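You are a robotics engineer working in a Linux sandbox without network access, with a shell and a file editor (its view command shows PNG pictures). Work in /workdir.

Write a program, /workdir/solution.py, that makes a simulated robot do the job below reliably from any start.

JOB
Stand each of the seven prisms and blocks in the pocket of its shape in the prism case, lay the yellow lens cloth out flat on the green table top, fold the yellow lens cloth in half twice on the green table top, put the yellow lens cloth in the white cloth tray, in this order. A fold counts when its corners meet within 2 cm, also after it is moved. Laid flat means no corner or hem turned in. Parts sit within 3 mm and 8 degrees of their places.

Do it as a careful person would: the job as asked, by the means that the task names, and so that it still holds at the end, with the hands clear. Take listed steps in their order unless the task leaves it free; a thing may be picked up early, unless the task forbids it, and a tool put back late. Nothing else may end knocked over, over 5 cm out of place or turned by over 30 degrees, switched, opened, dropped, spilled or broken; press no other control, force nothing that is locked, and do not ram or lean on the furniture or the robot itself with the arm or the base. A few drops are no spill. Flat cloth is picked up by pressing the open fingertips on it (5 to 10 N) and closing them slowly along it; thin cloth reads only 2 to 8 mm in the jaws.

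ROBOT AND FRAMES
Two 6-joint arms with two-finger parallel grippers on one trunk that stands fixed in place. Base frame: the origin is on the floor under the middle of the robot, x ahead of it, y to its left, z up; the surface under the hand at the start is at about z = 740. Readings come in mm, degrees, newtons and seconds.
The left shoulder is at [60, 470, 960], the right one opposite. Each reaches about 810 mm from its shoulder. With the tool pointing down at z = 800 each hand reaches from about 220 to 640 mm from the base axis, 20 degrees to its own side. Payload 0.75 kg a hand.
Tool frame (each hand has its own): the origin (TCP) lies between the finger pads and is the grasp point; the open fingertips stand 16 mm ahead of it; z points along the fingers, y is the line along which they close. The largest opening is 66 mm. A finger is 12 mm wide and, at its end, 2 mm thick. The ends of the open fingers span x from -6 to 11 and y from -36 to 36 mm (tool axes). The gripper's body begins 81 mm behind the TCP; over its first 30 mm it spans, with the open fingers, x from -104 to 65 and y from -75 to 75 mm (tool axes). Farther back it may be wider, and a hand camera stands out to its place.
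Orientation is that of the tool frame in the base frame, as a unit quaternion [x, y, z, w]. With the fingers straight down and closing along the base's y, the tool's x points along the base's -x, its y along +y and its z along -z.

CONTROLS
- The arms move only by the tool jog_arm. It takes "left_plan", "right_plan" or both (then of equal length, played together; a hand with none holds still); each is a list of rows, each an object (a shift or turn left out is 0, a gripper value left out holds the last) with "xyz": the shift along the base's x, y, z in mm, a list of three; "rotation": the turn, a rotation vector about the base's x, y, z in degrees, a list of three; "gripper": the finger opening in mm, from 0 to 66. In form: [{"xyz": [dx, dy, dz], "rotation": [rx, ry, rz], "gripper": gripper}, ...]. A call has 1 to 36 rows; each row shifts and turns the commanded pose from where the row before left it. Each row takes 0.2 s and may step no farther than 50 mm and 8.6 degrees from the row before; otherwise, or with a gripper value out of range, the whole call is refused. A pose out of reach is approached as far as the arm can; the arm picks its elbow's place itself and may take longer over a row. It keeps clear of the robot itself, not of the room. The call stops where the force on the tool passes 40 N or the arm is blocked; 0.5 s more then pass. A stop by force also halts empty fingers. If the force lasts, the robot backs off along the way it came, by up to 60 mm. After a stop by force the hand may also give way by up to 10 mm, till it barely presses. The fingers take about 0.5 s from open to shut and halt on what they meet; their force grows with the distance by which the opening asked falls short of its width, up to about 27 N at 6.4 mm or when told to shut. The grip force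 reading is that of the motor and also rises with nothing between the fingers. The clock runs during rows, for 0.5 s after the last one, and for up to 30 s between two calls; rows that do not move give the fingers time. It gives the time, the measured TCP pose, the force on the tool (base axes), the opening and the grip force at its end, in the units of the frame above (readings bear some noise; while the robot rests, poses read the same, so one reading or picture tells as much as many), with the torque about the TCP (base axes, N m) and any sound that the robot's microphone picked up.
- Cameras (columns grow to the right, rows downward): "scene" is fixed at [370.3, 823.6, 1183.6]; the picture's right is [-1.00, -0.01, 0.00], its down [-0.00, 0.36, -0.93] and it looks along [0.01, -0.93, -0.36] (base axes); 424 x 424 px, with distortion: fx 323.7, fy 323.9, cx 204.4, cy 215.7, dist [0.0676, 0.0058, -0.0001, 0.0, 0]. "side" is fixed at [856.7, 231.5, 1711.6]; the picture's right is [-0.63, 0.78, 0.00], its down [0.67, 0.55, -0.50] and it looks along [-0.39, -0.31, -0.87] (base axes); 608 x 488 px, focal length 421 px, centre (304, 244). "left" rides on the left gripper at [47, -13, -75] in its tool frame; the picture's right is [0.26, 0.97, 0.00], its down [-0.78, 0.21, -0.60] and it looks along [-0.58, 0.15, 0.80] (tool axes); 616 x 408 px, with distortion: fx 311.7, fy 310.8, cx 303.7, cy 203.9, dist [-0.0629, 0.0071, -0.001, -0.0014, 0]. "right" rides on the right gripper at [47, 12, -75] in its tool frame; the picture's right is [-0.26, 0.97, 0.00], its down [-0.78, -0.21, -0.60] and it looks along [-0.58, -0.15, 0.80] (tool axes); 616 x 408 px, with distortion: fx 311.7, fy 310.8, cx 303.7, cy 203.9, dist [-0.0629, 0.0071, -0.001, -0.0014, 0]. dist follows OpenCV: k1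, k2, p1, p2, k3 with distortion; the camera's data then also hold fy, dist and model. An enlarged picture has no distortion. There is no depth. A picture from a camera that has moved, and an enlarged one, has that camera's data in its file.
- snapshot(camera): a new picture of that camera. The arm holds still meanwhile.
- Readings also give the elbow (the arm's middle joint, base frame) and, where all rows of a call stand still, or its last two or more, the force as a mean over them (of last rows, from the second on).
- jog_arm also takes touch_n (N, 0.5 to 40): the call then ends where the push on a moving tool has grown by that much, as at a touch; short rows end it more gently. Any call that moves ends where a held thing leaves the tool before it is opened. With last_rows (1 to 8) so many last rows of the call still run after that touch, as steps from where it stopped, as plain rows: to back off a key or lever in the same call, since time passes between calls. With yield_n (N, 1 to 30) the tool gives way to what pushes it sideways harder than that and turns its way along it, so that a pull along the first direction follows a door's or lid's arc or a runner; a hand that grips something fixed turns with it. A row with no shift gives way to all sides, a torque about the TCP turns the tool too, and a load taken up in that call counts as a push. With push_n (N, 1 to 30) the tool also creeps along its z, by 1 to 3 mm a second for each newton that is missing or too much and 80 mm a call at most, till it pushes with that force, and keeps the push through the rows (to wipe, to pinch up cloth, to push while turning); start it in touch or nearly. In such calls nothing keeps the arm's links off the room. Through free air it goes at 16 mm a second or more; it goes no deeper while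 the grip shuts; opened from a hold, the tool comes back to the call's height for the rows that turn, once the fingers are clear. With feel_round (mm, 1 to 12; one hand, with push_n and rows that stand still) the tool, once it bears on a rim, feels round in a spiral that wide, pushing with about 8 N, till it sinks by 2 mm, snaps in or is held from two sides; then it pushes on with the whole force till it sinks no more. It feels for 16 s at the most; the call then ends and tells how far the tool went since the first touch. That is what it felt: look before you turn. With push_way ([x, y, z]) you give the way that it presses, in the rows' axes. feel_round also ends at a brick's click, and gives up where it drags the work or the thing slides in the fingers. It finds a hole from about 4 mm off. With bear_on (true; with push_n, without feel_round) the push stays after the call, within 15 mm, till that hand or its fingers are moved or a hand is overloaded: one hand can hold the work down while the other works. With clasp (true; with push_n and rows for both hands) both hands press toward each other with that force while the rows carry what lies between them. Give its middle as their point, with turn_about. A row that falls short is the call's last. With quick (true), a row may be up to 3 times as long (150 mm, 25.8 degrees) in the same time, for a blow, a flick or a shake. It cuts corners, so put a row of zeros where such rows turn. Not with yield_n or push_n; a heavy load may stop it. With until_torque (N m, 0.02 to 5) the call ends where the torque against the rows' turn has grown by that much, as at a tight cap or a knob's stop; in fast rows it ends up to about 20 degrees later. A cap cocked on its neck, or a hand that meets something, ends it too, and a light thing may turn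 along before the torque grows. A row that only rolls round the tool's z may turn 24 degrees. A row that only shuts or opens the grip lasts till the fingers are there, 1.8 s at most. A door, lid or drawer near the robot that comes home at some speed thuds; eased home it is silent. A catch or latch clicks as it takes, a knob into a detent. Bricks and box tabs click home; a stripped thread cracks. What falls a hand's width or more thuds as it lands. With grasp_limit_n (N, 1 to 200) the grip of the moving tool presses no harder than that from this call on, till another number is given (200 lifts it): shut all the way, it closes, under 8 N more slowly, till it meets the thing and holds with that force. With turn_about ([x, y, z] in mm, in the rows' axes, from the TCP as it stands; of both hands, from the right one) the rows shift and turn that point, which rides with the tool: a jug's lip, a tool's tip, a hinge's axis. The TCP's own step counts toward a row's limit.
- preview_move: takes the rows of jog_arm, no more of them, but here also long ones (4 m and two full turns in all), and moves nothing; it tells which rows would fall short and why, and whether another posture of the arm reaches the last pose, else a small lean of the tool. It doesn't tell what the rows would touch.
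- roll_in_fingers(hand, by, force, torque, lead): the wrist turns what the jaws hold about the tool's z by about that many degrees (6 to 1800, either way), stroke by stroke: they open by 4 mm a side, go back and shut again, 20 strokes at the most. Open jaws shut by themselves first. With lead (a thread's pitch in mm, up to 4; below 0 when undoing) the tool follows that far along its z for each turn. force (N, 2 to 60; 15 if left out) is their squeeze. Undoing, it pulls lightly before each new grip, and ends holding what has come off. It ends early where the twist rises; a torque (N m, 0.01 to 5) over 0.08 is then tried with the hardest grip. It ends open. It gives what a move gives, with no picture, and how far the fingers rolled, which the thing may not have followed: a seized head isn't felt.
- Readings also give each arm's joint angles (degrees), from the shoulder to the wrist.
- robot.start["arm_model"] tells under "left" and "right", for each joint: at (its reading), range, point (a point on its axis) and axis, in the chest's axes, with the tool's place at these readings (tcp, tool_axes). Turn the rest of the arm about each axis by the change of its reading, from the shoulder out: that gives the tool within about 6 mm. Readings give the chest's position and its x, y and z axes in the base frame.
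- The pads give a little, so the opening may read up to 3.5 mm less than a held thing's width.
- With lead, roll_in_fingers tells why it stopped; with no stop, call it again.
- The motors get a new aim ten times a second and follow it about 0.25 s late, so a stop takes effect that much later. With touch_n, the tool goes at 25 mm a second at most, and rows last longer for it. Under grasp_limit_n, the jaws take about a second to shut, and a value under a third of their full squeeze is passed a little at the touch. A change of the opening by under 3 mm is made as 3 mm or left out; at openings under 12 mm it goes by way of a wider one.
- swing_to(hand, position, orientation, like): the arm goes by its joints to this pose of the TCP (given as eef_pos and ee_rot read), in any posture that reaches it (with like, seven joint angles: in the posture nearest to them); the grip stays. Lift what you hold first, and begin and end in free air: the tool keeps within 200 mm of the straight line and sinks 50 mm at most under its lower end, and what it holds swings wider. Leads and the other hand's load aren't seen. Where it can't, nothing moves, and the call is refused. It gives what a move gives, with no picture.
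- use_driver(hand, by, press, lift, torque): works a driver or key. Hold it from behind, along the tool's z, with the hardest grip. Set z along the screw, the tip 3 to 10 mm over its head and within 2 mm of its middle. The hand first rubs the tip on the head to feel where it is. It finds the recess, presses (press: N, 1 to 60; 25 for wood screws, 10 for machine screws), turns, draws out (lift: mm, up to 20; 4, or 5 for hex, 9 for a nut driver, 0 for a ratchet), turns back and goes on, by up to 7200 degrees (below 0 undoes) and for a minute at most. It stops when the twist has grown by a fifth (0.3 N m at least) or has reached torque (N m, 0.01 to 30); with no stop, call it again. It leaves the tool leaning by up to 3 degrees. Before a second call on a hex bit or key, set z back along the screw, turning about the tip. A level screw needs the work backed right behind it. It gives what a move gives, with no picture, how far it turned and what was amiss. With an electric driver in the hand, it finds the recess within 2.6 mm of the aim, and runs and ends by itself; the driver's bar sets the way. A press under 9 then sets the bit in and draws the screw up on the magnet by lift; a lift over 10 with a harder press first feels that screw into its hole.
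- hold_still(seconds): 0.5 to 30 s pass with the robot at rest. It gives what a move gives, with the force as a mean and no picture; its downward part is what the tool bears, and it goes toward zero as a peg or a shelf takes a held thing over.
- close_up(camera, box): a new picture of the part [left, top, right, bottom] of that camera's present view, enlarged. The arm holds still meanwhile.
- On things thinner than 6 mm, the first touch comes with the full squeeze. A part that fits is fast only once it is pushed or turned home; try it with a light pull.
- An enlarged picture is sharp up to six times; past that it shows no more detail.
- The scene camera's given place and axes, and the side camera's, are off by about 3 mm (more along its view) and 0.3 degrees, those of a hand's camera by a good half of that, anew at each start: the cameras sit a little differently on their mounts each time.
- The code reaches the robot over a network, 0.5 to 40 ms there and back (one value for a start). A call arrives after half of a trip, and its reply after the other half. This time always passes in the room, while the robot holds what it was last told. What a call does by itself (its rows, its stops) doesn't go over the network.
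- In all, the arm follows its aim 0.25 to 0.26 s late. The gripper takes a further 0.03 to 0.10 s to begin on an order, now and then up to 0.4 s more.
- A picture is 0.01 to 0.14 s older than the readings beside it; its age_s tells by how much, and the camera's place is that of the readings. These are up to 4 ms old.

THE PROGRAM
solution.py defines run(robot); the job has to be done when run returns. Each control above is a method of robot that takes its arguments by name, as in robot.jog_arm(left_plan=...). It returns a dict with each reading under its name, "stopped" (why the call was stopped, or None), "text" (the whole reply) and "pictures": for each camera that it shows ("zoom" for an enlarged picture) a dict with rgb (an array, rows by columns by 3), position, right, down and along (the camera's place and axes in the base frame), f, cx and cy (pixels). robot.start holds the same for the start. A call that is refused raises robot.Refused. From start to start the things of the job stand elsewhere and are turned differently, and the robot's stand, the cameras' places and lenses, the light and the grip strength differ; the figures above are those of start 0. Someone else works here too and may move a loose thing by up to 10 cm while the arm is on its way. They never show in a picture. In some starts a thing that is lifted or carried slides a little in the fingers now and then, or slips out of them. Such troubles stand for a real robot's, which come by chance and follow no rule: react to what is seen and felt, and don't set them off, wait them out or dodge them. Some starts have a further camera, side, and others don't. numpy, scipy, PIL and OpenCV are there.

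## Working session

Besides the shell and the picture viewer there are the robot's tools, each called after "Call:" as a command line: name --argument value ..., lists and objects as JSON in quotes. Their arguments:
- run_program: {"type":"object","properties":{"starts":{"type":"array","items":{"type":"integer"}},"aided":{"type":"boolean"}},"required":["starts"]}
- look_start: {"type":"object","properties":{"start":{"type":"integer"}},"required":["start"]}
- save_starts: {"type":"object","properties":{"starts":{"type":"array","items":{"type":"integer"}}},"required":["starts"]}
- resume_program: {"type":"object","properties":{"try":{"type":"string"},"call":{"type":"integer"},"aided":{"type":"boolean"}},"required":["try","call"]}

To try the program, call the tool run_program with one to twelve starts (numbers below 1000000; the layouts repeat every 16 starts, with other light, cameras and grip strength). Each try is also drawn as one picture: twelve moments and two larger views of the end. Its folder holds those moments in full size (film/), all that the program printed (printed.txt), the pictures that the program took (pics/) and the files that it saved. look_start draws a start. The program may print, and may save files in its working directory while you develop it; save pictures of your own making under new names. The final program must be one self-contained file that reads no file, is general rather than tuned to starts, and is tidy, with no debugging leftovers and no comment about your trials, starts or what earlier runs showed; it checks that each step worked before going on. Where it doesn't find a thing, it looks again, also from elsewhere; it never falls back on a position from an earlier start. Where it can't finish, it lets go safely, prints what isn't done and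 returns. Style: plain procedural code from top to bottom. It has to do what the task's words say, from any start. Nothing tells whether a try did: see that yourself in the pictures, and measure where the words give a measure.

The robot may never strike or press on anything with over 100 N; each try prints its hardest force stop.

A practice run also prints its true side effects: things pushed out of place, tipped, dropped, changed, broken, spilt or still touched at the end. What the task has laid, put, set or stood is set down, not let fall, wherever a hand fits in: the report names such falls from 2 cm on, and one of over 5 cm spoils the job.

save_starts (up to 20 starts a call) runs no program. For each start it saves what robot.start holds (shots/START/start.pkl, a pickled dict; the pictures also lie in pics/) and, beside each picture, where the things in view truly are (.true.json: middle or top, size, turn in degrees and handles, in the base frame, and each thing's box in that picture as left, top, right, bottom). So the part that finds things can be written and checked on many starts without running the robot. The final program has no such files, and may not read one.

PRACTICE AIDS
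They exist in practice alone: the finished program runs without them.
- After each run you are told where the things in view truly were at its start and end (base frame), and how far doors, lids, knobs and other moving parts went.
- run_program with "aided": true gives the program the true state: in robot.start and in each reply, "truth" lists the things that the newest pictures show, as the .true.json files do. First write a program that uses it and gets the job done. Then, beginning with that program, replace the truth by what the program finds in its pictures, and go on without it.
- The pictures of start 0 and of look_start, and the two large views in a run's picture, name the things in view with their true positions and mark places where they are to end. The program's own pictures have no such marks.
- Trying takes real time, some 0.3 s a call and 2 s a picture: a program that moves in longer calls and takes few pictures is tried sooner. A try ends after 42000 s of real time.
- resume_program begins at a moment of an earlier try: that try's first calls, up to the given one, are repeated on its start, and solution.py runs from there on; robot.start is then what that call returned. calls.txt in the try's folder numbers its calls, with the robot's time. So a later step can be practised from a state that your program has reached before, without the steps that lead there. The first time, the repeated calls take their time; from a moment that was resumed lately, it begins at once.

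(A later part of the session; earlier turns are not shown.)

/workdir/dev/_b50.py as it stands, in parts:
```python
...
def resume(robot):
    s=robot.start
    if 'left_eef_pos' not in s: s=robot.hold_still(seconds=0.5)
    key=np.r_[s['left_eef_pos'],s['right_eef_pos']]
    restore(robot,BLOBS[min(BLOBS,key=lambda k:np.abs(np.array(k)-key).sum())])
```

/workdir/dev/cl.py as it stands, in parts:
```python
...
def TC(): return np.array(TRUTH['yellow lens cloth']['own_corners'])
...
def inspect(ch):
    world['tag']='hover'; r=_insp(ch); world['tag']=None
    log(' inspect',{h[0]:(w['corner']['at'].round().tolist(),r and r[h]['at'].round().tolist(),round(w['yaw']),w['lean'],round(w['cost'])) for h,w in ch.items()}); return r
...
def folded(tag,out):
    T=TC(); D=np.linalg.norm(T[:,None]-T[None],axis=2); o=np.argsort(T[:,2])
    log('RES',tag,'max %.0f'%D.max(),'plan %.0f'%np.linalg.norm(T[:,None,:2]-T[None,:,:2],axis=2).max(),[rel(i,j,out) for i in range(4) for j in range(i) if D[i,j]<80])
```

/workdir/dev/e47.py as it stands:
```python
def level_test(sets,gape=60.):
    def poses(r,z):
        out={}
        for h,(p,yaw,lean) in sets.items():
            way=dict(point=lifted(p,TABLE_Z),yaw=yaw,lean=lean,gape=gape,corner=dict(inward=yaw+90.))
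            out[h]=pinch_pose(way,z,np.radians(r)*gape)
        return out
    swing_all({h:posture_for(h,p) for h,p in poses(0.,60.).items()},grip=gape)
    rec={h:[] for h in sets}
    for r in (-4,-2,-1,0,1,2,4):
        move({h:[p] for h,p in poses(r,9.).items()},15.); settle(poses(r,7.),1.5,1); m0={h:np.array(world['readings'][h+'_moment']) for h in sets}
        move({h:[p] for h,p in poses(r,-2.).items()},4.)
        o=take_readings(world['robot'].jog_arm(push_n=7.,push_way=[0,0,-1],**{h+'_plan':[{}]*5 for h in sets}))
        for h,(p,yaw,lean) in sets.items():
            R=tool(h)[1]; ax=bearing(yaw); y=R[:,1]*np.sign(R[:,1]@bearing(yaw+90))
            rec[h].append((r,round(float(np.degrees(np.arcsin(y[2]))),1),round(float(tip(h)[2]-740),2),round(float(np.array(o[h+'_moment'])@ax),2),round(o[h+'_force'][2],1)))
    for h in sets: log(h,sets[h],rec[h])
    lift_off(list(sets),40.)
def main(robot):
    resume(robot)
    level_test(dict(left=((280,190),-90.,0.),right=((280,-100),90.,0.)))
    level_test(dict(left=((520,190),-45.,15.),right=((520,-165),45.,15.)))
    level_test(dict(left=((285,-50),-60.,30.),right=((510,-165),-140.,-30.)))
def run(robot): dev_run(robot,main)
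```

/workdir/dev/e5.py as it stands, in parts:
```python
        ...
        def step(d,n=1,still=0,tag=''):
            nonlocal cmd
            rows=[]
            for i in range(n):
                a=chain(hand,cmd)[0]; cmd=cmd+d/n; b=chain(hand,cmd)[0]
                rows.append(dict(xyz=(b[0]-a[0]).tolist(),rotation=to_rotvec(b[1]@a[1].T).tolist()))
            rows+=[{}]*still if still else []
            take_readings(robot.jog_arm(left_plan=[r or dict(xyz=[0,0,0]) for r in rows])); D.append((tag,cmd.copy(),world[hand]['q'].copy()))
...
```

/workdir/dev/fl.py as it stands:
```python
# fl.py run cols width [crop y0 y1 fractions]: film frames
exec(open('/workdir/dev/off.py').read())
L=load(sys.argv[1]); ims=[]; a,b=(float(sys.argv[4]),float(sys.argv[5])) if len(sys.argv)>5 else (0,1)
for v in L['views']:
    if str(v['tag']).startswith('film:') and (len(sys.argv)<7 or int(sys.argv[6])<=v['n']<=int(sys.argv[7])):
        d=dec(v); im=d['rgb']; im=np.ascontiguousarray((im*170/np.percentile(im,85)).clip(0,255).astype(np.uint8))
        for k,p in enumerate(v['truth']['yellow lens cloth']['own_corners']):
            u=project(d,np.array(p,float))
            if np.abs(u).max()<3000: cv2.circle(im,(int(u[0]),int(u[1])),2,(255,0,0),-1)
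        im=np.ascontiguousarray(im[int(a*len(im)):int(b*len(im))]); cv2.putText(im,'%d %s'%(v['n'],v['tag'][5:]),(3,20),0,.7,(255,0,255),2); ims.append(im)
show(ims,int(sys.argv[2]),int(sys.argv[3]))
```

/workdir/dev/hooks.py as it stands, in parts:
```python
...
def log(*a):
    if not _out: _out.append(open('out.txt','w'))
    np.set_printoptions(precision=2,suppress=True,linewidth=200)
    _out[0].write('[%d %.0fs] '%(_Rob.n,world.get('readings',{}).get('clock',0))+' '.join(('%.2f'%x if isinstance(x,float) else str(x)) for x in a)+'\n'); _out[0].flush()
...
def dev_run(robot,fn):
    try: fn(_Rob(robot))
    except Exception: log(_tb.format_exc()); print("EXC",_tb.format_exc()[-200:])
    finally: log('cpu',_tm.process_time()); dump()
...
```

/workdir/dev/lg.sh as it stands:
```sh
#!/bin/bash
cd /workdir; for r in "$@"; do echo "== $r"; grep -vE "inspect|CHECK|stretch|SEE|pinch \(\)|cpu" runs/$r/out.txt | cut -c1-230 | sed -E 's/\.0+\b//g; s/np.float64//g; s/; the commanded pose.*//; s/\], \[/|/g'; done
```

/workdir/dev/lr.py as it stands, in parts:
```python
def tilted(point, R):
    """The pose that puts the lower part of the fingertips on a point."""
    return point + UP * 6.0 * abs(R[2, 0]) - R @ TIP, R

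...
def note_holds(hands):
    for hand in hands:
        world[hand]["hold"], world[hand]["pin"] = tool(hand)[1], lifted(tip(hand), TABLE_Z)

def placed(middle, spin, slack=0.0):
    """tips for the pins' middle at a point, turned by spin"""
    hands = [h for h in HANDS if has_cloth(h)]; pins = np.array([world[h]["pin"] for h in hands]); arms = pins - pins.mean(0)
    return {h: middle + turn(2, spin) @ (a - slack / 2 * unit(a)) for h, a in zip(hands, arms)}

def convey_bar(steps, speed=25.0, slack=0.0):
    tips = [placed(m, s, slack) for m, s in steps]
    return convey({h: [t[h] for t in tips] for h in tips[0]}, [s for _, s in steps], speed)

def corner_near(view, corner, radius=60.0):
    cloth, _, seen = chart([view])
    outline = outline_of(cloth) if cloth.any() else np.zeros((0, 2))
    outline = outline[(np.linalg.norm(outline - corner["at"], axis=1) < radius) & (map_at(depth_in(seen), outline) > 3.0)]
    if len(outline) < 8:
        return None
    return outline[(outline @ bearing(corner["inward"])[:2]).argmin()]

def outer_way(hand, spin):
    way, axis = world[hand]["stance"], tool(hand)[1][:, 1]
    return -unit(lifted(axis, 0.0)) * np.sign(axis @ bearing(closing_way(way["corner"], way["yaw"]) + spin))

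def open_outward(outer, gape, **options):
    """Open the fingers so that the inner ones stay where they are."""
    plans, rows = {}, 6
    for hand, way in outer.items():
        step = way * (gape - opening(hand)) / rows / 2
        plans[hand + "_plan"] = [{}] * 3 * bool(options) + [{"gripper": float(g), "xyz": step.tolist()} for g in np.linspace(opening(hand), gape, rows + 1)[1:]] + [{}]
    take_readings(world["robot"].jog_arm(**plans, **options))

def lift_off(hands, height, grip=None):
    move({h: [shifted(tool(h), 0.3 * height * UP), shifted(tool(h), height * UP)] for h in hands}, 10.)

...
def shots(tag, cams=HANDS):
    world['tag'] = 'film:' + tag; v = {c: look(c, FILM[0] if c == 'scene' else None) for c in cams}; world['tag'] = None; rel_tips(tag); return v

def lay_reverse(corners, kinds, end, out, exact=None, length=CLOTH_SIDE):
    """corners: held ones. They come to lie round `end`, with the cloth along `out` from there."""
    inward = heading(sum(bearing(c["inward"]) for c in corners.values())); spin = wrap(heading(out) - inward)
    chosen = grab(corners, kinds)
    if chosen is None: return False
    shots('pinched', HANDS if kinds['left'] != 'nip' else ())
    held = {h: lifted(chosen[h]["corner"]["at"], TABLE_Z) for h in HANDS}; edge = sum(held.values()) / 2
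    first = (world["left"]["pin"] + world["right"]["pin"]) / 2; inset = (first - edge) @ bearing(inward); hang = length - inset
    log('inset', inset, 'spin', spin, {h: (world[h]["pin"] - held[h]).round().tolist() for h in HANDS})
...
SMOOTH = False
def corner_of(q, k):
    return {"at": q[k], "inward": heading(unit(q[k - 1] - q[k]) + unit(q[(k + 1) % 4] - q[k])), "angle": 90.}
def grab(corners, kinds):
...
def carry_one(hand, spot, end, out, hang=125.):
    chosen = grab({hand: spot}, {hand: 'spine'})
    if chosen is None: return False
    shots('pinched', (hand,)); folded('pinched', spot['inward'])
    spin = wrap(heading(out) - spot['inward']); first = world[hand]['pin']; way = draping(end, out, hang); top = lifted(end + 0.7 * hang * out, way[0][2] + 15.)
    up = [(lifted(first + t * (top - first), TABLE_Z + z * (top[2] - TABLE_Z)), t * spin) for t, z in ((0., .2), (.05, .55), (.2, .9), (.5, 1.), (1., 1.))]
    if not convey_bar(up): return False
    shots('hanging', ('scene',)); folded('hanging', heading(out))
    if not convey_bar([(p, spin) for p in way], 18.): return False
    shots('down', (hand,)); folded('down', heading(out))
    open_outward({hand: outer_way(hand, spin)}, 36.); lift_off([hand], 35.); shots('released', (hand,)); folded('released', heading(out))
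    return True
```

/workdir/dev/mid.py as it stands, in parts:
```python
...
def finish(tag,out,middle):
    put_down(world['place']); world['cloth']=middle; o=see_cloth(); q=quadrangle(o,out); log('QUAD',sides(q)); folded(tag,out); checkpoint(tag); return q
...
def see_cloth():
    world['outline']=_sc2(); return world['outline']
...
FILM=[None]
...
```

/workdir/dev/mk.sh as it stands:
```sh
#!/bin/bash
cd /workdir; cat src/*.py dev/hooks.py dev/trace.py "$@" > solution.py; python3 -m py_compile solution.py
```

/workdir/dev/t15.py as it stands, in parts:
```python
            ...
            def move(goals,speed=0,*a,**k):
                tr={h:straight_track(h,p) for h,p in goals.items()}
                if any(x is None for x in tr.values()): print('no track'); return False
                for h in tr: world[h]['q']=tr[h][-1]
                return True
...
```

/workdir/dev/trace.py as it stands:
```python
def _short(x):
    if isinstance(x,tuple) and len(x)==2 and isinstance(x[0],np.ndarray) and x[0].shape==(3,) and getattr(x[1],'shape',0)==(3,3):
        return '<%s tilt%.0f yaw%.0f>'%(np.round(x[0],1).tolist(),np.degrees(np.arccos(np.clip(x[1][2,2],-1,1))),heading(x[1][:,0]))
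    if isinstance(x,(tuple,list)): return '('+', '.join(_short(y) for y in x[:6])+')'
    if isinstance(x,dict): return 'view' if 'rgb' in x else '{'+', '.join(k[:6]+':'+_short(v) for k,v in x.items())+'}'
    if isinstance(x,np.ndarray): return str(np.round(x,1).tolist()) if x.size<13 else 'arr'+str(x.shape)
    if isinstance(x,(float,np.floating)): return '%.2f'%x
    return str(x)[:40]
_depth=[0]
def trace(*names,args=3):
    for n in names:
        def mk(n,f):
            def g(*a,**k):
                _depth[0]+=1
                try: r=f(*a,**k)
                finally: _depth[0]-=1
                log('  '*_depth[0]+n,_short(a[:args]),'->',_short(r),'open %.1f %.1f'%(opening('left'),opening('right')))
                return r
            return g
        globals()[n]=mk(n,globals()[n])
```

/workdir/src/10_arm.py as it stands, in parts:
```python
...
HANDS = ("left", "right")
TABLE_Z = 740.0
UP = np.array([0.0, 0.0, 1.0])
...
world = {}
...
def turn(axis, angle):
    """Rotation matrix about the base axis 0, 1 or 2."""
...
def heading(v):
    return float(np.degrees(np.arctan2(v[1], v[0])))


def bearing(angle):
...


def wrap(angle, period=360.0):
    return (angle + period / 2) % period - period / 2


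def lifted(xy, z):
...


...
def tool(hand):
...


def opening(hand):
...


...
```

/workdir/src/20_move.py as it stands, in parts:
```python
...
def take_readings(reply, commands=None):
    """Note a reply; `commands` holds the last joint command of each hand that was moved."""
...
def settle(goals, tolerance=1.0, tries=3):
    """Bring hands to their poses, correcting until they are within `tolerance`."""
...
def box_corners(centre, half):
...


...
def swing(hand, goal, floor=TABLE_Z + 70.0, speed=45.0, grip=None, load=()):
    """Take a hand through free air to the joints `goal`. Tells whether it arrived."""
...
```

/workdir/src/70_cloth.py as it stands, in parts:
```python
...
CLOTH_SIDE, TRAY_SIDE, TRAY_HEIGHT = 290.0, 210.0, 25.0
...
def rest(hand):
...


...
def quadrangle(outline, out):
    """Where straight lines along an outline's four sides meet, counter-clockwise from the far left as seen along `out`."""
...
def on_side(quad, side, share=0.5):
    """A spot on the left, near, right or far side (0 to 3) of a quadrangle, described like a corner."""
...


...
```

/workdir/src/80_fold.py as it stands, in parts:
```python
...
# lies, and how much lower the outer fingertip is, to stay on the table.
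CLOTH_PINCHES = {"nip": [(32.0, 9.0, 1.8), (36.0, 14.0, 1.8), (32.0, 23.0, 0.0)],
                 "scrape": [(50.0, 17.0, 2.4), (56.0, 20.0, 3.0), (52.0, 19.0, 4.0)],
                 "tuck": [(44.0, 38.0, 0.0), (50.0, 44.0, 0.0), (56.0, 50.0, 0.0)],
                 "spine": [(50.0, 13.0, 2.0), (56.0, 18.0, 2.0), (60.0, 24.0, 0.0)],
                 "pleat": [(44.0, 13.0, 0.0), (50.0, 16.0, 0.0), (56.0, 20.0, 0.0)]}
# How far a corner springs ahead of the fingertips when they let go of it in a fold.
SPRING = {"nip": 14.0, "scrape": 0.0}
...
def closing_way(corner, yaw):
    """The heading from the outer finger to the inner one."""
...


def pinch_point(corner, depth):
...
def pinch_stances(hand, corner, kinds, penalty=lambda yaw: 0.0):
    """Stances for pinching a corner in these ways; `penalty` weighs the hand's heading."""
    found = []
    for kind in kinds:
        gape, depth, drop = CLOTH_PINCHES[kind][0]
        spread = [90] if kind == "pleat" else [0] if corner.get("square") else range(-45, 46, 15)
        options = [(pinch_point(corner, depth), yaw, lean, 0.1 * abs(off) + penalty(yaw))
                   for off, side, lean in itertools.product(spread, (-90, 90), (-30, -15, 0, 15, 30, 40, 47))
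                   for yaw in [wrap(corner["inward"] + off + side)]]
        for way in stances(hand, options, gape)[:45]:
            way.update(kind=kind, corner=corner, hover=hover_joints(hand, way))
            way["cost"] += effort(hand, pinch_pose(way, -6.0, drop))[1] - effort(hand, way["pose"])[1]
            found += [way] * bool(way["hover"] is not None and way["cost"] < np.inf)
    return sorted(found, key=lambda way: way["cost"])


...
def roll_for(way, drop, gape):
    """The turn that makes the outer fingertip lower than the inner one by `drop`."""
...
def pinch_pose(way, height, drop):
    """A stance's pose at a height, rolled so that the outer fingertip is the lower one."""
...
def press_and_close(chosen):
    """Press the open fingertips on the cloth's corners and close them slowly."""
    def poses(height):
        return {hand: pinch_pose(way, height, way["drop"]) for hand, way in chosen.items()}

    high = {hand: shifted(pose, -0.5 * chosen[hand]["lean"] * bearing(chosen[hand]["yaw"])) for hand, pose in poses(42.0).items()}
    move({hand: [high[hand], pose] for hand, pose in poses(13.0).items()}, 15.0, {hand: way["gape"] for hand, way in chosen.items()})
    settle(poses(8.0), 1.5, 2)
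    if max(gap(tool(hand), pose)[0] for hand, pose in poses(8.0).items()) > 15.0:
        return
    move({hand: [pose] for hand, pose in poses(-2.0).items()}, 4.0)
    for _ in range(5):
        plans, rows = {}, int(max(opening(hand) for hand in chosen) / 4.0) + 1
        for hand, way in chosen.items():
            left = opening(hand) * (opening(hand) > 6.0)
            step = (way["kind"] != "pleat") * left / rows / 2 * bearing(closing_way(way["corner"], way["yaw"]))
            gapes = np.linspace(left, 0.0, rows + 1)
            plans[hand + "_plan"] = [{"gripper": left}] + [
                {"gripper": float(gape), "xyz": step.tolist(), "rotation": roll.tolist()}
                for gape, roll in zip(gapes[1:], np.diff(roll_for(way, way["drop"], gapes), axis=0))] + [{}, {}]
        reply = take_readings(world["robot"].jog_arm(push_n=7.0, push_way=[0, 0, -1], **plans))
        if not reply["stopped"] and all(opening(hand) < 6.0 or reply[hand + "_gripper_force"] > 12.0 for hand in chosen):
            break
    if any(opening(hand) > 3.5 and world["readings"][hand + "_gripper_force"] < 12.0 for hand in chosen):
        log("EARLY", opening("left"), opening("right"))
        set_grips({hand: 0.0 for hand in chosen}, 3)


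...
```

Call:
resume_program --try "050_start37" --call 127 --aided true

```text
start 37: the program ran to its end; ended at 335 s after 87 calls; force stops 3, the hardest at 46 N; side effects: optics tray was pushed out of place; picture: runs/053_start37/film.png
truly, at the start (base frame, mm): prism case middle [575.0, 342.0, 749.0], turned 96.0 degrees; triangular prism middle [302.0, 299.0, 761.0], turned -60.0 degrees; half round block middle [307.0, 475.0, 761.0], turned -98.0 degrees; right angle prism middle [348.0, 543.0, 758.0], turned 105.0 degrees; oblong block middle [300.0, 366.0, 761.0], turned -161.0 degrees; round rod lens middle [375.0, 251.0, 753.0], turned -180.0 degrees; splitter cube middle [413.0, 430.0, 758.0], turned -81.0 degrees; trapezoid prism middle [366.0, 344.0, 761.0], turned -5.0 degrees; yellow lens cloth middle [595.0, -212.0, 760.0], its own corners [[570.0, -127.0, 741.0], [598.0, -208.0, 740.0], [661.0, -331.0, 741.0], [571.0, -242.0, 765.0]], 19% lying open; green table top top [635.0, 350.0, 740.0], turned -90.0 degrees; white cloth tray inside top [394.0, -195.0, 743.0], turned -98.0 degrees; black pad middle [335.0, 400.0, 743.0], turned -90.0 degrees; white cloth tray middle [394.0, -195.0, 752.0], turned -98.0 degrees
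truly, at the end (base frame, mm): prism case middle [567.0, 352.0, 749.0], turned 92.0 degrees; triangular prism middle [302.0, 299.0, 761.0], turned -60.0 degrees; half round block middle [307.0, 475.0, 761.0], turned -98.0 degrees; right angle prism middle [348.0, 543.0, 758.0], turned 105.0 degrees; oblong block middle [300.0, 366.0, 761.0], turned -161.0 degrees; round rod lens middle [375.0, 251.0, 753.0], turned -180.0 degrees; splitter cube middle [413.0, 430.0, 758.0], turned -81.0 degrees; trapezoid prism middle [366.0, 344.0, 761.0], turned -5.0 degrees; yellow lens cloth middle [400.0, 7.0, 742.0], its own corners [[465.0, -142.0, 741.0], [473.0, 151.0, 741.0], [479.0, 143.0, 746.0], [463.0, -133.0, 750.0]], 50% lying open; green table top top [635.0, 350.0, 740.0], turned -90.0 degrees; white cloth tray inside top [376.0, -301.0, 743.0], turned -99.0 degrees; white cloth tray middle [376.0, -301.0, 752.0], turned -99.0 degrees
```

```bash
cd /workdir; cat runs/053_start37/out.txt | cut -c1-400
```

```text
[156 247s] left ((280, 190), -90.0, 0.0) [(-4, -3.8, 1.32, 0.41, 12.3), (-2, -1.8, 0.23, 0.07, 12.0), (-1, -1.0, -0.2, 0.3, 10.8), (0, 0.1, -0.6, -0.38, 11.3), (1, 1.2, 0.22, -0.24, 9.9), (2, 1.9, 0.52, -0.49, 13.0), (4, 4.2, 1.79, -0.5, 12.8)]
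[156 247s] right ((280, -100), 90.0, 0.0) [(-4, -4.1, 1.09, 0.35, 11.9), (-2, -2.0, -0.07, 0.44, 12.8), (-1, -0.8, -0.69, 0.64, 14.0), (0, -0.7, -0.79, -0.22, 12.1), (1, 0.7, -0.1, -0.15, 11.5), (2, 1.8, 0.75, -0.18, 10.9), (4, 4.1, 1.7, -0.09, 11.5)]
[165 260s] STOPPED jog_arm stopped in row 6 (left hand): the force on the tool passed its limit at 46 N (the readings are from after the stop); the commanded pose is now the mea
[172 271s] STOPPED jog_arm stopped in row 2 (left hand): the force on the tool passed its limit at 44 N (the readings are from after the stop); the commanded pose is now the mea
[181 284s] STOPPED jog_arm stopped in row 6 (left hand): the force on the tool passed its limit at 40 N (the readings are from after the stop); the commanded pose is now the mea
[186 292s] left ((520, 190), -45.0, 15.0) [(-4, -3.5, 22.75, 0.51, 13.0), (-2, -1.3, 22.15, 0.22, 10.3), (-1, -1.0, 21.31, 0.62, 15.6), (0, 0.7, 20.83, 0.24, 6.0), (1, 0.9, 20.21, 0.58, 13.0), (2, 2.8, 16.41, 0.06, 6.5), (4, 4.5, 11.07, 0.44, 12.2)]
[186 292s] right ((520, -165), 45.0, 15.0) [(-4, -4.2, 1.14, 0.5, 16.0), (-2, -2.2, 0.45, 0.13, 6.8), (-1, -1.0, -0.91, 0.65, 15.9), (0, -0.6, -0.59, 0.62, 17.9), (1, 1.0, -1.08, -0.51, 13.4), (2, 1.7, -0.4, -0.28, 12.0), (4, 4.0, 0.67, -0.21, 13.1)]
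[213 334s] left ((285, -50), -60.0, 30.0) [(-4, -4.4, 6.82, 0.26, 11.5), (-2, -1.9, 5.44, 0.26, 10.2), (-1, -1.3, 5.15, 0.29, 13.1), (0, 0.2, 4.44, -0.22, 12.8), (1, 1.3, 5.26, -0.09, 11.7), (2, 2.2, 5.69, -0.03, 9.4), (4, 2.2, 5.69, -0.08, 11.8)]
[213 334s] right ((510, -165), -140.0, -30.0) [(-4, -4.3, 0.05, 0.07, 12.7), (-2, -2.4, -1.13, 0.15, 13.1), (-1, -1.0, -2.02, 0.14, 13.6), (0, -0.1, -2.28, -0.33, 13.2), (1, 0.8, -1.55, -0.36, 13.9), (2, 2.1, -1.17, -0.31, 13.9), (4, 2.0, -1.13, -0.29, 11.2)]
[214 336s] cpu 1.95
```

```bash
cd /workdir; python3 - <<'EOF'
s=open('dev/e47.py').read()
s=s.replace("def level_test(sets,gape=60.):","def level_test(sets,rolls,gape=57.3):").replace("for r in (-4,-2,-1,0,1,2,4):","for r in rolls:")
s=s[:s.index("def main")]+'''def main(robot):
    resume(robot)
    level_test(dict(left=((458,90),90.,-15.),right=((455,-80),90.,15.)),(-1,0.,.5,1,1.5,2,2.5,3,4))
def run(robot): dev_run(robot,main)
'''
open('dev/e47.py','w').write(s)
EOF
dev/mk.sh dev/_b50.py dev/cl.py dev/mid.py dev/lr.py dev/e47.py
```

```text
(no output)
```

Call:
resume_program --try "050_start37" --call 127 --aided true

```text
start 37: the program ran to its end; ended at 262 s after 38 calls; force stops 0; side effects: optics tray was pushed out of place; picture: runs/054_start37/film.png
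truly, at the start (base frame, mm): prism case middle [575.0, 342.0, 749.0], turned 96.0 degrees; triangular prism middle [302.0, 299.0, 761.0], turned -60.0 degrees; half round block middle [307.0, 475.0, 761.0], turned -98.0 degrees; right angle prism middle [348.0, 543.0, 758.0], turned 105.0 degrees; oblong block middle [300.0, 366.0, 761.0], turned -161.0 degrees; round rod lens middle [375.0, 251.0, 753.0], turned -180.0 degrees; splitter cube middle [413.0, 430.0, 758.0], turned -81.0 degrees; trapezoid prism middle [366.0, 344.0, 761.0], turned -5.0 degrees; yellow lens cloth middle [595.0, -212.0, 760.0], its own corners [[570.0, -127.0, 741.0], [598.0, -208.0, 740.0], [661.0, -331.0, 741.0], [571.0, -242.0, 765.0]], 19% lying open; green table top top [635.0, 350.0, 740.0], turned -90.0 degrees; white cloth tray inside top [394.0, -195.0, 743.0], turned -98.0 degrees; black pad middle [335.0, 400.0, 743.0], turned -90.0 degrees; white cloth tray middle [394.0, -195.0, 752.0], turned -98.0 degrees
truly, at the end (base frame, mm): prism case middle [575.0, 342.0, 749.0], turned 96.0 degrees; triangular prism middle [302.0, 299.0, 761.0], turned -60.0 degrees; half round block middle [307.0, 475.0, 761.0], turned -98.0 degrees; right angle prism middle [348.0, 543.0, 758.0], turned 105.0 degrees; oblong block middle [300.0, 366.0, 761.0], turned -161.0 degrees; round rod lens middle [375.0, 251.0, 753.0], turned -180.0 degrees; splitter cube middle [413.0, 430.0, 758.0], turned -81.0 degrees; trapezoid prism middle [366.0, 344.0, 761.0], turned -5.0 degrees; yellow lens cloth middle [403.0, 7.0, 742.0], its own corners [[465.0, -142.0, 741.0], [482.0, 146.0, 741.0], [488.0, 139.0, 745.0], [463.0, -133.0, 750.0]], 50% lying open; green table top top [635.0, 350.0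, 740.0], turned -90.0 degrees; white cloth tray inside top [376.0, -301.0, 743.0], turned -99.0 degrees; white cloth tray middle [376.0, -301.0, 752.0], turned -99.0 degrees; black pad middle [335.0, 400.0, 743.0], turned -90.0 degrees
```

```bash
cd /workdir; cat runs/054_start37/out.txt | cut -c1-400
```

```text
[164 260s] left ((458, 90), 90.0, -15.0) [(-1, -1.2, 2.23, 0.5, 10.7), (0.0, -0.3, 1.97, 0.47, 11.3), (0.5, -0.1, 1.78, 0.48, 11.4), (1, 0.4, 1.65, 0.55, 12.9), (1.5, 0.6, 1.7, 0.18, 11.0), (2, 2.6, 1.62, 0.03, 12.4), (2.5, 1.9, 1.21, 0.07, 11.7), (3, 3.0, 2.13, -0.02, 13.7), (4, 4.1, 2.47, 0.03, 11.4)]
[164 260s] right ((455, -80), 90.0, 15.0) [(-1, -1.9, 2.3, 0.49, 9.9), (0.0, -0.1, 1.07, 0.47, 10.6), (0.5, 0.2, 0.87, 0.46, 11.9), (1, 1.0, 0.5, 0.37, 12.1), (1.5, 1.1, 0.41, 0.43, 10.4), (2, 1.7, 0.39, 0.17, 12.5), (2.5, 2.1, 0.13, 0.03, 14.8), (3, 3.3, 1.0, -0.0, 11.8), (4, 3.8, 1.33, 0.04, 12.5)]
[165 262s] cpu 1.32
```

```bash
cd /workdir; cat > dev/e48.py <<'EOF'
def staged(hand,corner,gape,depth,drop,stages=(36,22,10,0)):
    CLOTH_PINCHES['test']=[(gape,depth,drop)]*3
    way=pinch_stances(hand,corner,['test'],lambda yaw:0.5*abs(wrap(yaw+90-corner['inward'],180)))[0]
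    c=inspect({hand:way})[hand]; way.update(corner=c,point=pinch_point(c,depth),gape=gape,drop=drop); world[hand]['stance']=way
    FILM[0]=box_corners(way['point']+[0,0,15],[45,10,25])
    P=lambda z:pinch_pose(way,z,drop)
    move({hand:[P(40.),P(13.)]},15.,{hand:gape}); settle({hand:P(8.)},1.5,2); move({hand:[P(-2.)]},4.)
    ax=bearing(closing_way(c,way['yaw'])-90.)
    def note(o): log('   gape',opening(hand),'torque',float(np.array(o[hand+'_moment'])@ax),'drop',float(tool(hand)[1][2,1]*np.sign(tool(hand)[1][:,1]@bearing(c['inward']))*opening(hand)),o['stopped'])
    o=take_readings(world['robot'].jog_arm(push_n=7.,push_way=[0,0,-1],bear_on=True,**{hand+'_plan':[{}]*4})); note(o); shots('pressed',('scene',))
    for g in stages:
        left=opening(hand); rows=int((left-g)/4)+1; gapes=np.linspace(left,g,rows+1); step=(left-g)/rows/2*bearing(closing_way(c,way['yaw']))
        plan=[{'gripper':float(a),'xyz':step.tolist(),'rotation':r.tolist()} for a,r in zip(gapes[1:],np.diff(roll_for(way,drop,gapes),axis=0))]+[{},{}]
        o=take_readings(world['robot'].jog_arm(push_n=7.,push_way=[0,0,-1],bear_on=True,**{hand+'_plan':plan})); note(o); shots('g%d'%g,('scene',))
    note_holds([hand]); first=world[hand]['pin']
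    convey_bar([(first+45*UP+10*bearing(c['inward']),0.)],12.); shots('up',('scene',))
    convey_bar([(first+6*UP,0.)],12.); open_outward({hand:outer_way(hand,0.)},36.); lift_off([hand],30.); shots('off',('scene',)); folded('off',0.); swing(hand,rest(hand))
def main(robot):
    resume(robot); q=quadrangle(see_cloth(),0.); swing('left',rest('left'))
    staged('right',corner_of(q,3),50.,17.,1.3)
    swing('right',rest('right'))
    staged('left',corner_of(q,1),50.,17.,1.3)
    staged('left',on_side(q,3,.85),44.,15.,1.3)
def run(robot): dev_run(robot,main)
EOF
dev/mk.sh dev/_b50.py dev/cl.py dev/mid.py dev/lr.py dev/e48.py
```

```text
(no output)
```

Call:
resume_program --try "050_start37" --call 127 --aided true

```text
start 37: the program ran to its end; ended at 301 s after 73 calls; force stops 0; side effects: optics tray was pushed out of place; picture: runs/055_start37/film.png
truly, at the start (base frame, mm): prism case middle [575.0, 342.0, 749.0], turned 96.0 degrees; triangular prism middle [302.0, 299.0, 761.0], turned -60.0 degrees; half round block middle [307.0, 475.0, 761.0], turned -98.0 degrees; right angle prism middle [348.0, 543.0, 758.0], turned 105.0 degrees; oblong block middle [300.0, 366.0, 761.0], turned -161.0 degrees; round rod lens middle [375.0, 251.0, 753.0], turned -180.0 degrees; splitter cube middle [413.0, 430.0, 758.0], turned -81.0 degrees; trapezoid prism middle [366.0, 344.0, 761.0], turned -5.0 degrees; yellow lens cloth middle [595.0, -212.0, 760.0], its own corners [[570.0, -127.0, 741.0], [598.0, -208.0, 740.0], [661.0, -331.0, 741.0], [571.0, -242.0, 765.0]], 19% lying open; green table top top [635.0, 350.0, 740.0], turned -90.0 degrees; white cloth tray inside top [394.0, -195.0, 743.0], turned -98.0 degrees; black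 pad middle [335.0, 400.0, 743.0], turned -90.0 degrees; white cloth tray middle [394.0, -195.0, 752.0], turned -98.0 degrees
truly, at the end (base frame, mm): prism case middle [575.0, 342.0, 749.0], turned 96.0 degrees; triangular prism middle [302.0, 299.0, 761.0], turned -60.0 degrees; half round block middle [307.0, 475.0, 761.0], turned -98.0 degrees; right angle prism middle [348.0, 543.0, 758.0], turned 105.0 degrees; oblong block middle [300.0, 366.0, 761.0], turned -161.0 degrees; round rod lens middle [375.0, 251.0, 753.0], turned -180.0 degrees; splitter cube middle [413.0, 430.0, 758.0], turned -81.0 degrees; trapezoid prism middle [366.0, 344.0, 761.0], turned -5.0 degrees; yellow lens cloth middle [407.0, 25.0, 743.0], its own corners [[484.0, -100.0, 741.0], [473.0, 151.0, 741.0], [478.0, 148.0, 741.0], [483.0, -102.0, 750.0]], 47% lying open; green table top top [635.0, 350.0, 740.0], turned -90.0 degrees; white cloth tray inside top [376.0, -301.0, 743.0], turned -99.0 degrees; black pad middle [335.0, 400.0, 743.0], turned -90.0 degrees; white cloth tray middle [376.0, -301.0, 752.0], turned -99.0 degrees
```

```bash
cd /workdir; dev/lg.sh 055_start37 | grep -v devs | sed -E "s/'.': \(\[[-0-9, ]*\], 6[0-9.]*, \[\]\),? ?//" | cut -c1-160; python3 dev/fl.py 055_start37 7 270 0.1 .9
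```

```text
== 055_start37
[138 223s]    gape 49.80 torque 0.20 drop 1.30 None
[139 223s]   tips pressed {'r': ([443, -124, 738], 49.8, [(0, [25, -12, 3]), (3, [24, -3, 11])])}
[140 225s]    gape 35.30 torque 0.11 drop 1.19 None
[141 225s]   tips g36 {'r': ([440, -120, 738], 35.3, [(0, [22, -9, 3]), (3, [25, -3, 23])])}
[142 227s]    gape 22.10 torque 0.10 drop 1.30 None
[143 227s]   tips g22 {'r': ([434, -114, 738], 22.1, [(0, [18, -4, 2]), (3, [23, -4, 31])])}
[144 229s]    gape 10.50 torque 0.01 drop 0.95 None
[145 229s]   tips g10 {'r': ([430, -109, 738], 10.5, [(0, [13, -1, 3]), (3, [14, 4, 39])])}
[146 231s]    gape 2.10 torque 0.07 drop 0.19 None
[147 231s]   tips g0 {'r': ([428, -108, 739], 2.1, [(0, [12, 4, 4]), (3, [14, 5, 39])])}
[149 232s]   tips up {'r': ([415, -100, 782], 2.1, [(0, [13, 4, 4]), (3, [15, 6, 39])])}
[153 238s]   tips off {'r': ([438, -118, 775], 35.7, [(0, [21, -11, -34]), (3, [23, -11, -14])])}
[153 238s] RES off max 282 plan 281 ['2/1: +7 -8 +5', '3/0: +2 +0 +20']
[161 253s]    gape 50.80 torque -0.13 drop 1.54 None
[162 253s]   tips pressed {'l': ([342, 137, 741], 50.8, []), 'r': ([343, -471, 1004], 35.7, [])}
[163 255s]    gape 36.30 torque -0.32 drop 1.46 None
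[164 255s]   tips g36 {'l': ([347, 132, 740], 36.3, []), 'r': ([343, -471, 1004], 35.7, [])}
[165 255s] STOPPED jog_arm stopped in row 5 (left hand): the held thing left the tool
[165 256s]    gape 20.60 torque 0.02 drop 1.21 stopped in row 5 (left hand): the held thing left the tool
[166 256s]   tips g22 {'l': ([351, 128, 740], 20.6, []), 'r': ([343, -471, 1004], 35.7, [])}
[167 258s]    gape 9.40 torque -0.34 drop 1.10 None
[168 258s]   tips g10 {'l': ([360, 118, 740], 9.4, []), 'r': ([343, -471, 1004], 35.7, [])}
[169 260s]    gape 2.10 torque 0.27 drop 0.23 None
[170 260s]   tips g0 {'l': ([362, 116, 741], 2.1, []), 'r': ([343, -471, 1004], 35.7, [])}
[172 262s]   tips up {'l': ([364, 113, 778], 2.1, []), 'r': ([343, -471, 1004], 35.7, [])}
[176 267s]   tips off {'l': ([351, 129, 774], 35.7, []), 'r': ([343, -471, 1004], 35.7, [])}
[176 267s] RES off max 284 plan 284 ['2/1: +5 -6 +4', '3/0: +1 +1 +18']
[184 283s]    gape 43.70 torque 0.39 drop 1.32 None
[185 283s]   tips pressed {'l': ([456, 104, 743], 43.7, [(1, [19, 49, -2]), (2, [24, 44, 2])]), 'r': ([343, -471, 1004], 35.7, [])}
[186 284s]    gape 35.50 torque 0.53 drop 1.04 None
[187 284s]   tips g36 {'l': ([455, 103, 743], 35.5, [(1, [24, 49, -2]), (2, [28, 44, 3])]), 'r': ([343, -471, 1004], 35.7, [])}
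[188 286s]    gape 21.60 torque 0.14 drop 0.89 None
[189 286s]   tips g22 {'l': ([452, 103, 743], 21.6, [(1, [27, 45, 3]), (2, [33, 38, 0])]), 'r': ([343, -471, 1004], 35.7, [])}
[190 288s]    gape 10.50 torque 0.16 drop 0.76 None
[191 288s]   tips g10 {'l': ([445, 102, 743], 10.5, [(1, [14, 34, 22]), (2, [26, 34, 17])]), 'r': ([343, -471, 1004], 35.7, [])}
[192 290s]    gape 2.50 torque 0.29 drop 0.20 None
[193 290s]   tips g0 {'l': ([441, 103, 743], 2.5, [(1, [20, 37, 17]), (2, [29, 32, 7])]), 'r': ([343, -471, 1004], 35.7, [])}
[195 291s]   tips up {'l': ([422, 107, 779], 2.5, [(1, [20, 36, 16]), (2, [28, 32, 6])]), 'r': ([343, -471, 1004], 35.7, [])}
[199 297s]   tips off {'l': ([454, 103, 774], 36.1, [(1, [19, 48, -33]), (2, [24, 45, -33])]), 'r': ([343, -471, 1004], 35.7, [])}
[199 297s] RES off max 253 plan 253 ['2/1: +5 -3 +0', '3/0: -1 -2 +9']
```

View /workdir/v/a.png

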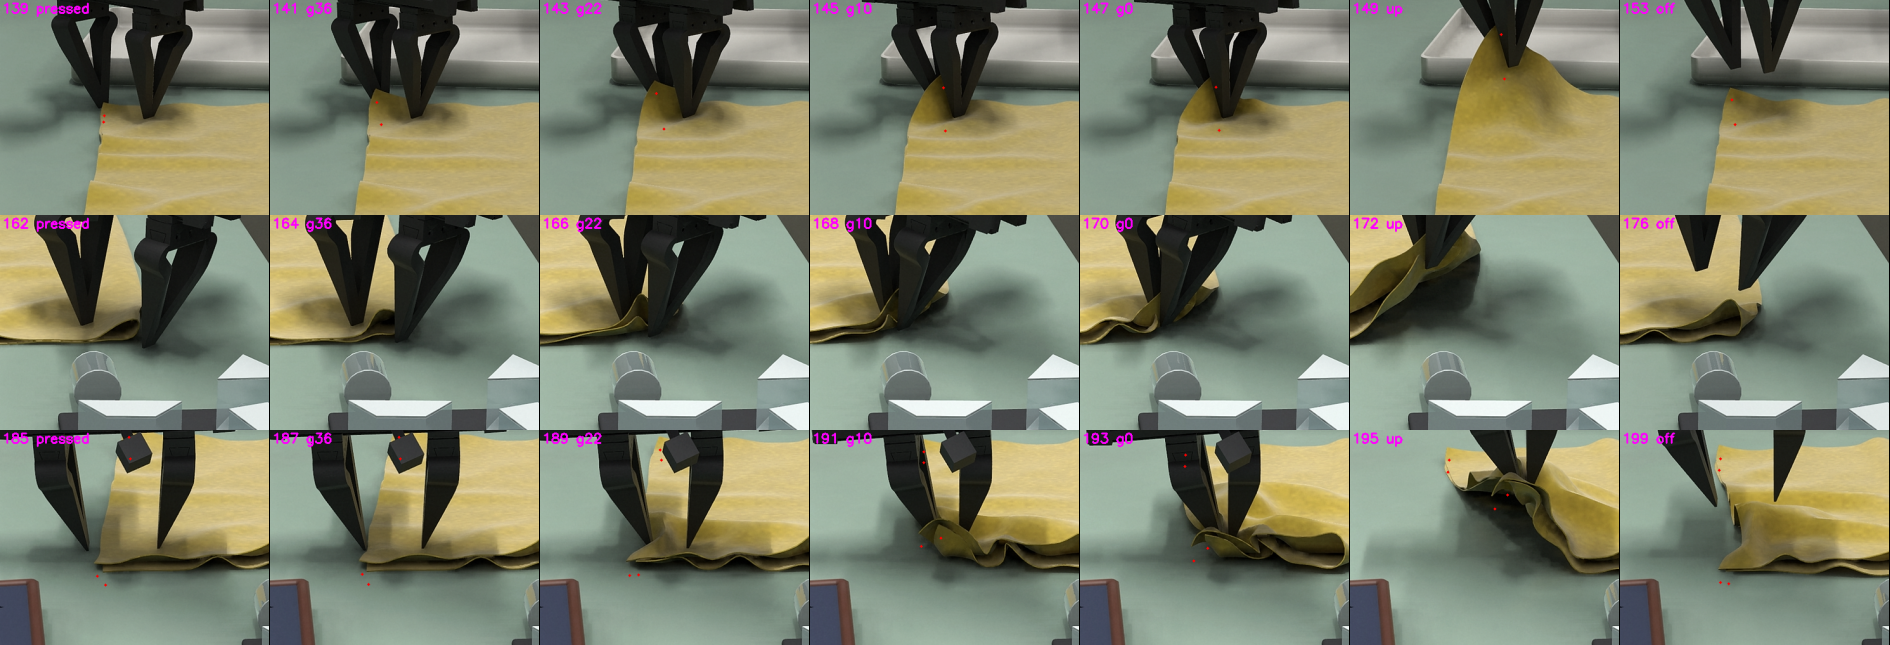

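```bash
cd /workdir; python3 - <<'EOF'
s=open('src/80_fold.py').read()
a=s.index('CLOTH_PINCHES = {'); b=s.index("# How far a corner springs")
s=s[:a]+'''CLOTH_PINCHES = {"nip": [(32.0, 9.0, 1.0), (36.0, 14.0, 1.0), (32.0, 23.0, 0.0)],
                 1: [(40.0, 13.0, 0.7), (44.0, 17.0, 1.1), (40.0, 27.0, 0.0)],
                 2: [(46.0, 16.0, 1.3), (50.0, 18.0, 1.7), (54.0, 21.0, 1.0)],
                 4: [(50.0, 16.0, 2.4), (56.0, 20.0, 2.0), (60.0, 24.0, 1.0)]}
'''+s[b:]
s=s.replace('''spread = [90] if kind == "pleat" else [0] if corner.get("square") else range(-45, 46, 15)''','''spread = (-20, -10, 0, 10, 20) if corner.get("square") else range(-45, 46, 15)''')
s=s.replace('(way["kind"] != "pleat") * ','')
open('src/80_fold.py','w').write(s)
s=open('dev/lr.py').read()
a=s.index("def lay_reverse"); b=s.index("def corner_of")
s=s[:a]+'''def lay_reverse(q, side, insets, plies, end, out, exact=None, length=CLOTH_SIDE):
    """Holds the side `side` of q (left hand nearer its first corner if side is 1 ...)."""
    ends = [lifted(q[side], TABLE_Z), lifted(q[(side + 1) % 4], TABLE_Z)]; width = np.linalg.norm(ends[1] - ends[0])
    spots = [on_side(q, side, insets[0] / width), on_side(q, side, 1 - insets[1] / width)]; inward = spots[0]["inward"]
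    order = HANDS if ends[0][1] > ends[1][1] else HANDS[::-1]
    spin = wrap(heading(out) - inward); chosen = grab(dict(zip(order, spots)), {h: plies for h in HANDS})
    if chosen is None: return False
    shots('pinched', ('scene',))
    edge = sum(ends) / 2; first = (world["left"]["pin"] + world["right"]["pin"]) / 2; inset = (first - edge) @ bearing(inward); hang = length - inset
    log('inset', inset, 'spin', spin, {h: (w['yaw'], w['lean']) for h, w in chosen.items()})
    way = [end + hang * (u * out + z * UP) + 7 * UP for u, z in ((-.25, 1.16), (-.17, 1.04), (.07, .9), (.33, .68), (.55, .45))]
    top = lifted(end + 0.1 * hang * out, way[0][2])
    rise = [(lifted(first + t * (top - first), TABLE_Z + z * (top[2] - TABLE_Z)), t * spin) for t, z in ((0., .12), (.05, .4), (.2, .7), (.5, .92), (1., 1.))]
    if not convey_bar(rise + [(p, spin) for p in way]): return False
    goals = [end + turn(2, spin) @ (e - edge) for e in ends]
    for stage, path in enumerate((((.34, 95), (.18, 55)), ((.07, 26), (0., 10)))):
        views = shots('look%d' % stage, HANDS + ('scene',))
        for k in (0, 1):
            found = [corner_near(views[h], dict(at=goals[k][:2], inward=inward + spin + (-45., 45.)[k]), (60., 25.)[stage]) for h in HANDS]
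            log('goal', k, _short(goals[k]), _short(found)); found = [f for f in found if f is not None]
            if found: goals[k] = lifted(np.mean(found, axis=0), TABLE_Z)
        log(TC().round().astype(int).tolist())
        spin = wrap(heading(goals[1] - goals[0]) - heading(ends[1] - ends[0])); out = bearing(inward + spin)
        last = np.mean([goals[k] + turn(2, spin) @ (first - ends[k]) for k in ((0, 1) if exact is None else (exact,))], axis=0) - 3. * out
        if not convey_bar([(last + u * hang * out + z * UP, spin) for u, z in path], 18.): return False
    tips = placed(last, spin)
    settle({h: tilted(tips[h] + 6 * UP, tool(h)[1]) for h in HANDS}, 1.5, 2); shots('down', ('scene',))
    open_outward({h: outer_way(h, spin) for h in HANDS}, 36.); lift_off(HANDS, 28.); shots('lifted', ('scene',)); folded('released', heading(out))
    return True
'''+s[b:]
s=s.replace("{hand: 'spine'}","{hand: 4}")
open('dev/lr.py','w').write(s)
EOF
cat > dev/e45.py <<'EOF'
def main(robot):
    resume(robot); ex,ey=np.eye(3)[:2]; q=quadrangle(see_cloth(),0.); log(q.round().tolist(),world['place'][0],world['tray'][0],world['case'][0])
    FILM[0]=box_corners([420,0,800],[170,50,70])
    mid=world['place'][0]+[15,15,0]; out=bearing(150.)
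    if not lay_reverse(q,3,(38.,38.),1,mid-72*out,out): return
    q=finish('fold1',-30.,mid)
    out=bearing(20.); end=mid+[-100,-90,0]
    if not lay_reverse(q,2,(22.,34.),2,end,out,1): return
    q=finish('fold2',20.,end+70*out)
    tray=world['tray']; out=bearing(200+wrap(heading(tray[1][:,0])-200,90.))
    carry_one('right',on_side(q,3),tray[0]-45*out,out); finish('tray',0.,tray[0])
def run(robot): dev_run(robot,main)
EOF
cat > dev/l2.sh <<'EOF'
cd /workdir; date; dev/lg.sh $1 | grep -vE "devs${2:+|$2}" | sed -E "s/'.': \(\[[-0-9, ]*\], 6[0-9.]*, \[\]\),? ?//; s/, 740\]/]/g" | cut -c1-200
EOF
chmod +x dev/l2.sh; dev/mk.sh dev/_b42.py dev/cl.py dev/mid.py dev/lr.py dev/e45.py
```

```text
(no output)
```

Call:
resume_program --try "042_start37" --call 86 --aided true

```text
start 37: the program ran to its end; ended at 270 s after 74 calls; force stops 0; side effects: optics tray was pushed out of place; picture: runs/056_start37/film.png
truly, at the start (base frame, mm): prism case middle [575.0, 342.0, 749.0], turned 96.0 degrees; triangular prism middle [302.0, 299.0, 761.0], turned -60.0 degrees; half round block middle [307.0, 475.0, 761.0], turned -98.0 degrees; right angle prism middle [348.0, 543.0, 758.0], turned 105.0 degrees; oblong block middle [300.0, 366.0, 761.0], turned -161.0 degrees; round rod lens middle [375.0, 251.0, 753.0], turned -180.0 degrees; splitter cube middle [413.0, 430.0, 758.0], turned -81.0 degrees; trapezoid prism middle [366.0, 344.0, 761.0], turned -5.0 degrees; yellow lens cloth middle [595.0, -212.0, 760.0], its own corners [[570.0, -127.0, 741.0], [598.0, -208.0, 740.0], [661.0, -331.0, 741.0], [571.0, -242.0, 765.0]], 19% lying open; green table top top [635.0, 350.0, 740.0], turned -90.0 degrees; white cloth tray inside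 top [394.0, -195.0, 743.0], turned -98.0 degrees; black pad middle [335.0, 400.0, 743.0], turned -90.0 degrees; white cloth tray middle [394.0, -195.0, 752.0], turned -98.0 degrees
truly, at the end (base frame, mm): prism case middle [575.0, 342.0, 749.0], turned 96.0 degrees; triangular prism middle [302.0, 299.0, 761.0], turned -60.0 degrees; half round block middle [307.0, 475.0, 761.0], turned -98.0 degrees; right angle prism middle [348.0, 543.0, 758.0], turned 105.0 degrees; oblong block middle [300.0, 366.0, 761.0], turned -161.0 degrees; round rod lens middle [375.0, 251.0, 753.0], turned -180.0 degrees; splitter cube middle [413.0, 430.0, 758.0], turned -81.0 degrees; trapezoid prism middle [366.0, 344.0, 761.0], turned -5.0 degrees; yellow lens cloth middle [383.0, -299.0, 752.0], its own corners [[305.0, -328.0, 745.0], [287.0, -313.0, 745.0], [310.0, -384.0, 745.0], [299.0, -326.0, 752.0]], 28% lying open; green table top top [635.0, 350.0, 740.0], turned -90.0 degrees; white cloth tray inside top [376.0, -301.0, 743.0], turned -99.0 degrees; black pad middle [335.0, 400.0, 743.0], turned -90.0 degrees; white cloth tray middle [376.0, -301.0, 752.0], turned -99.0 degrees
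```

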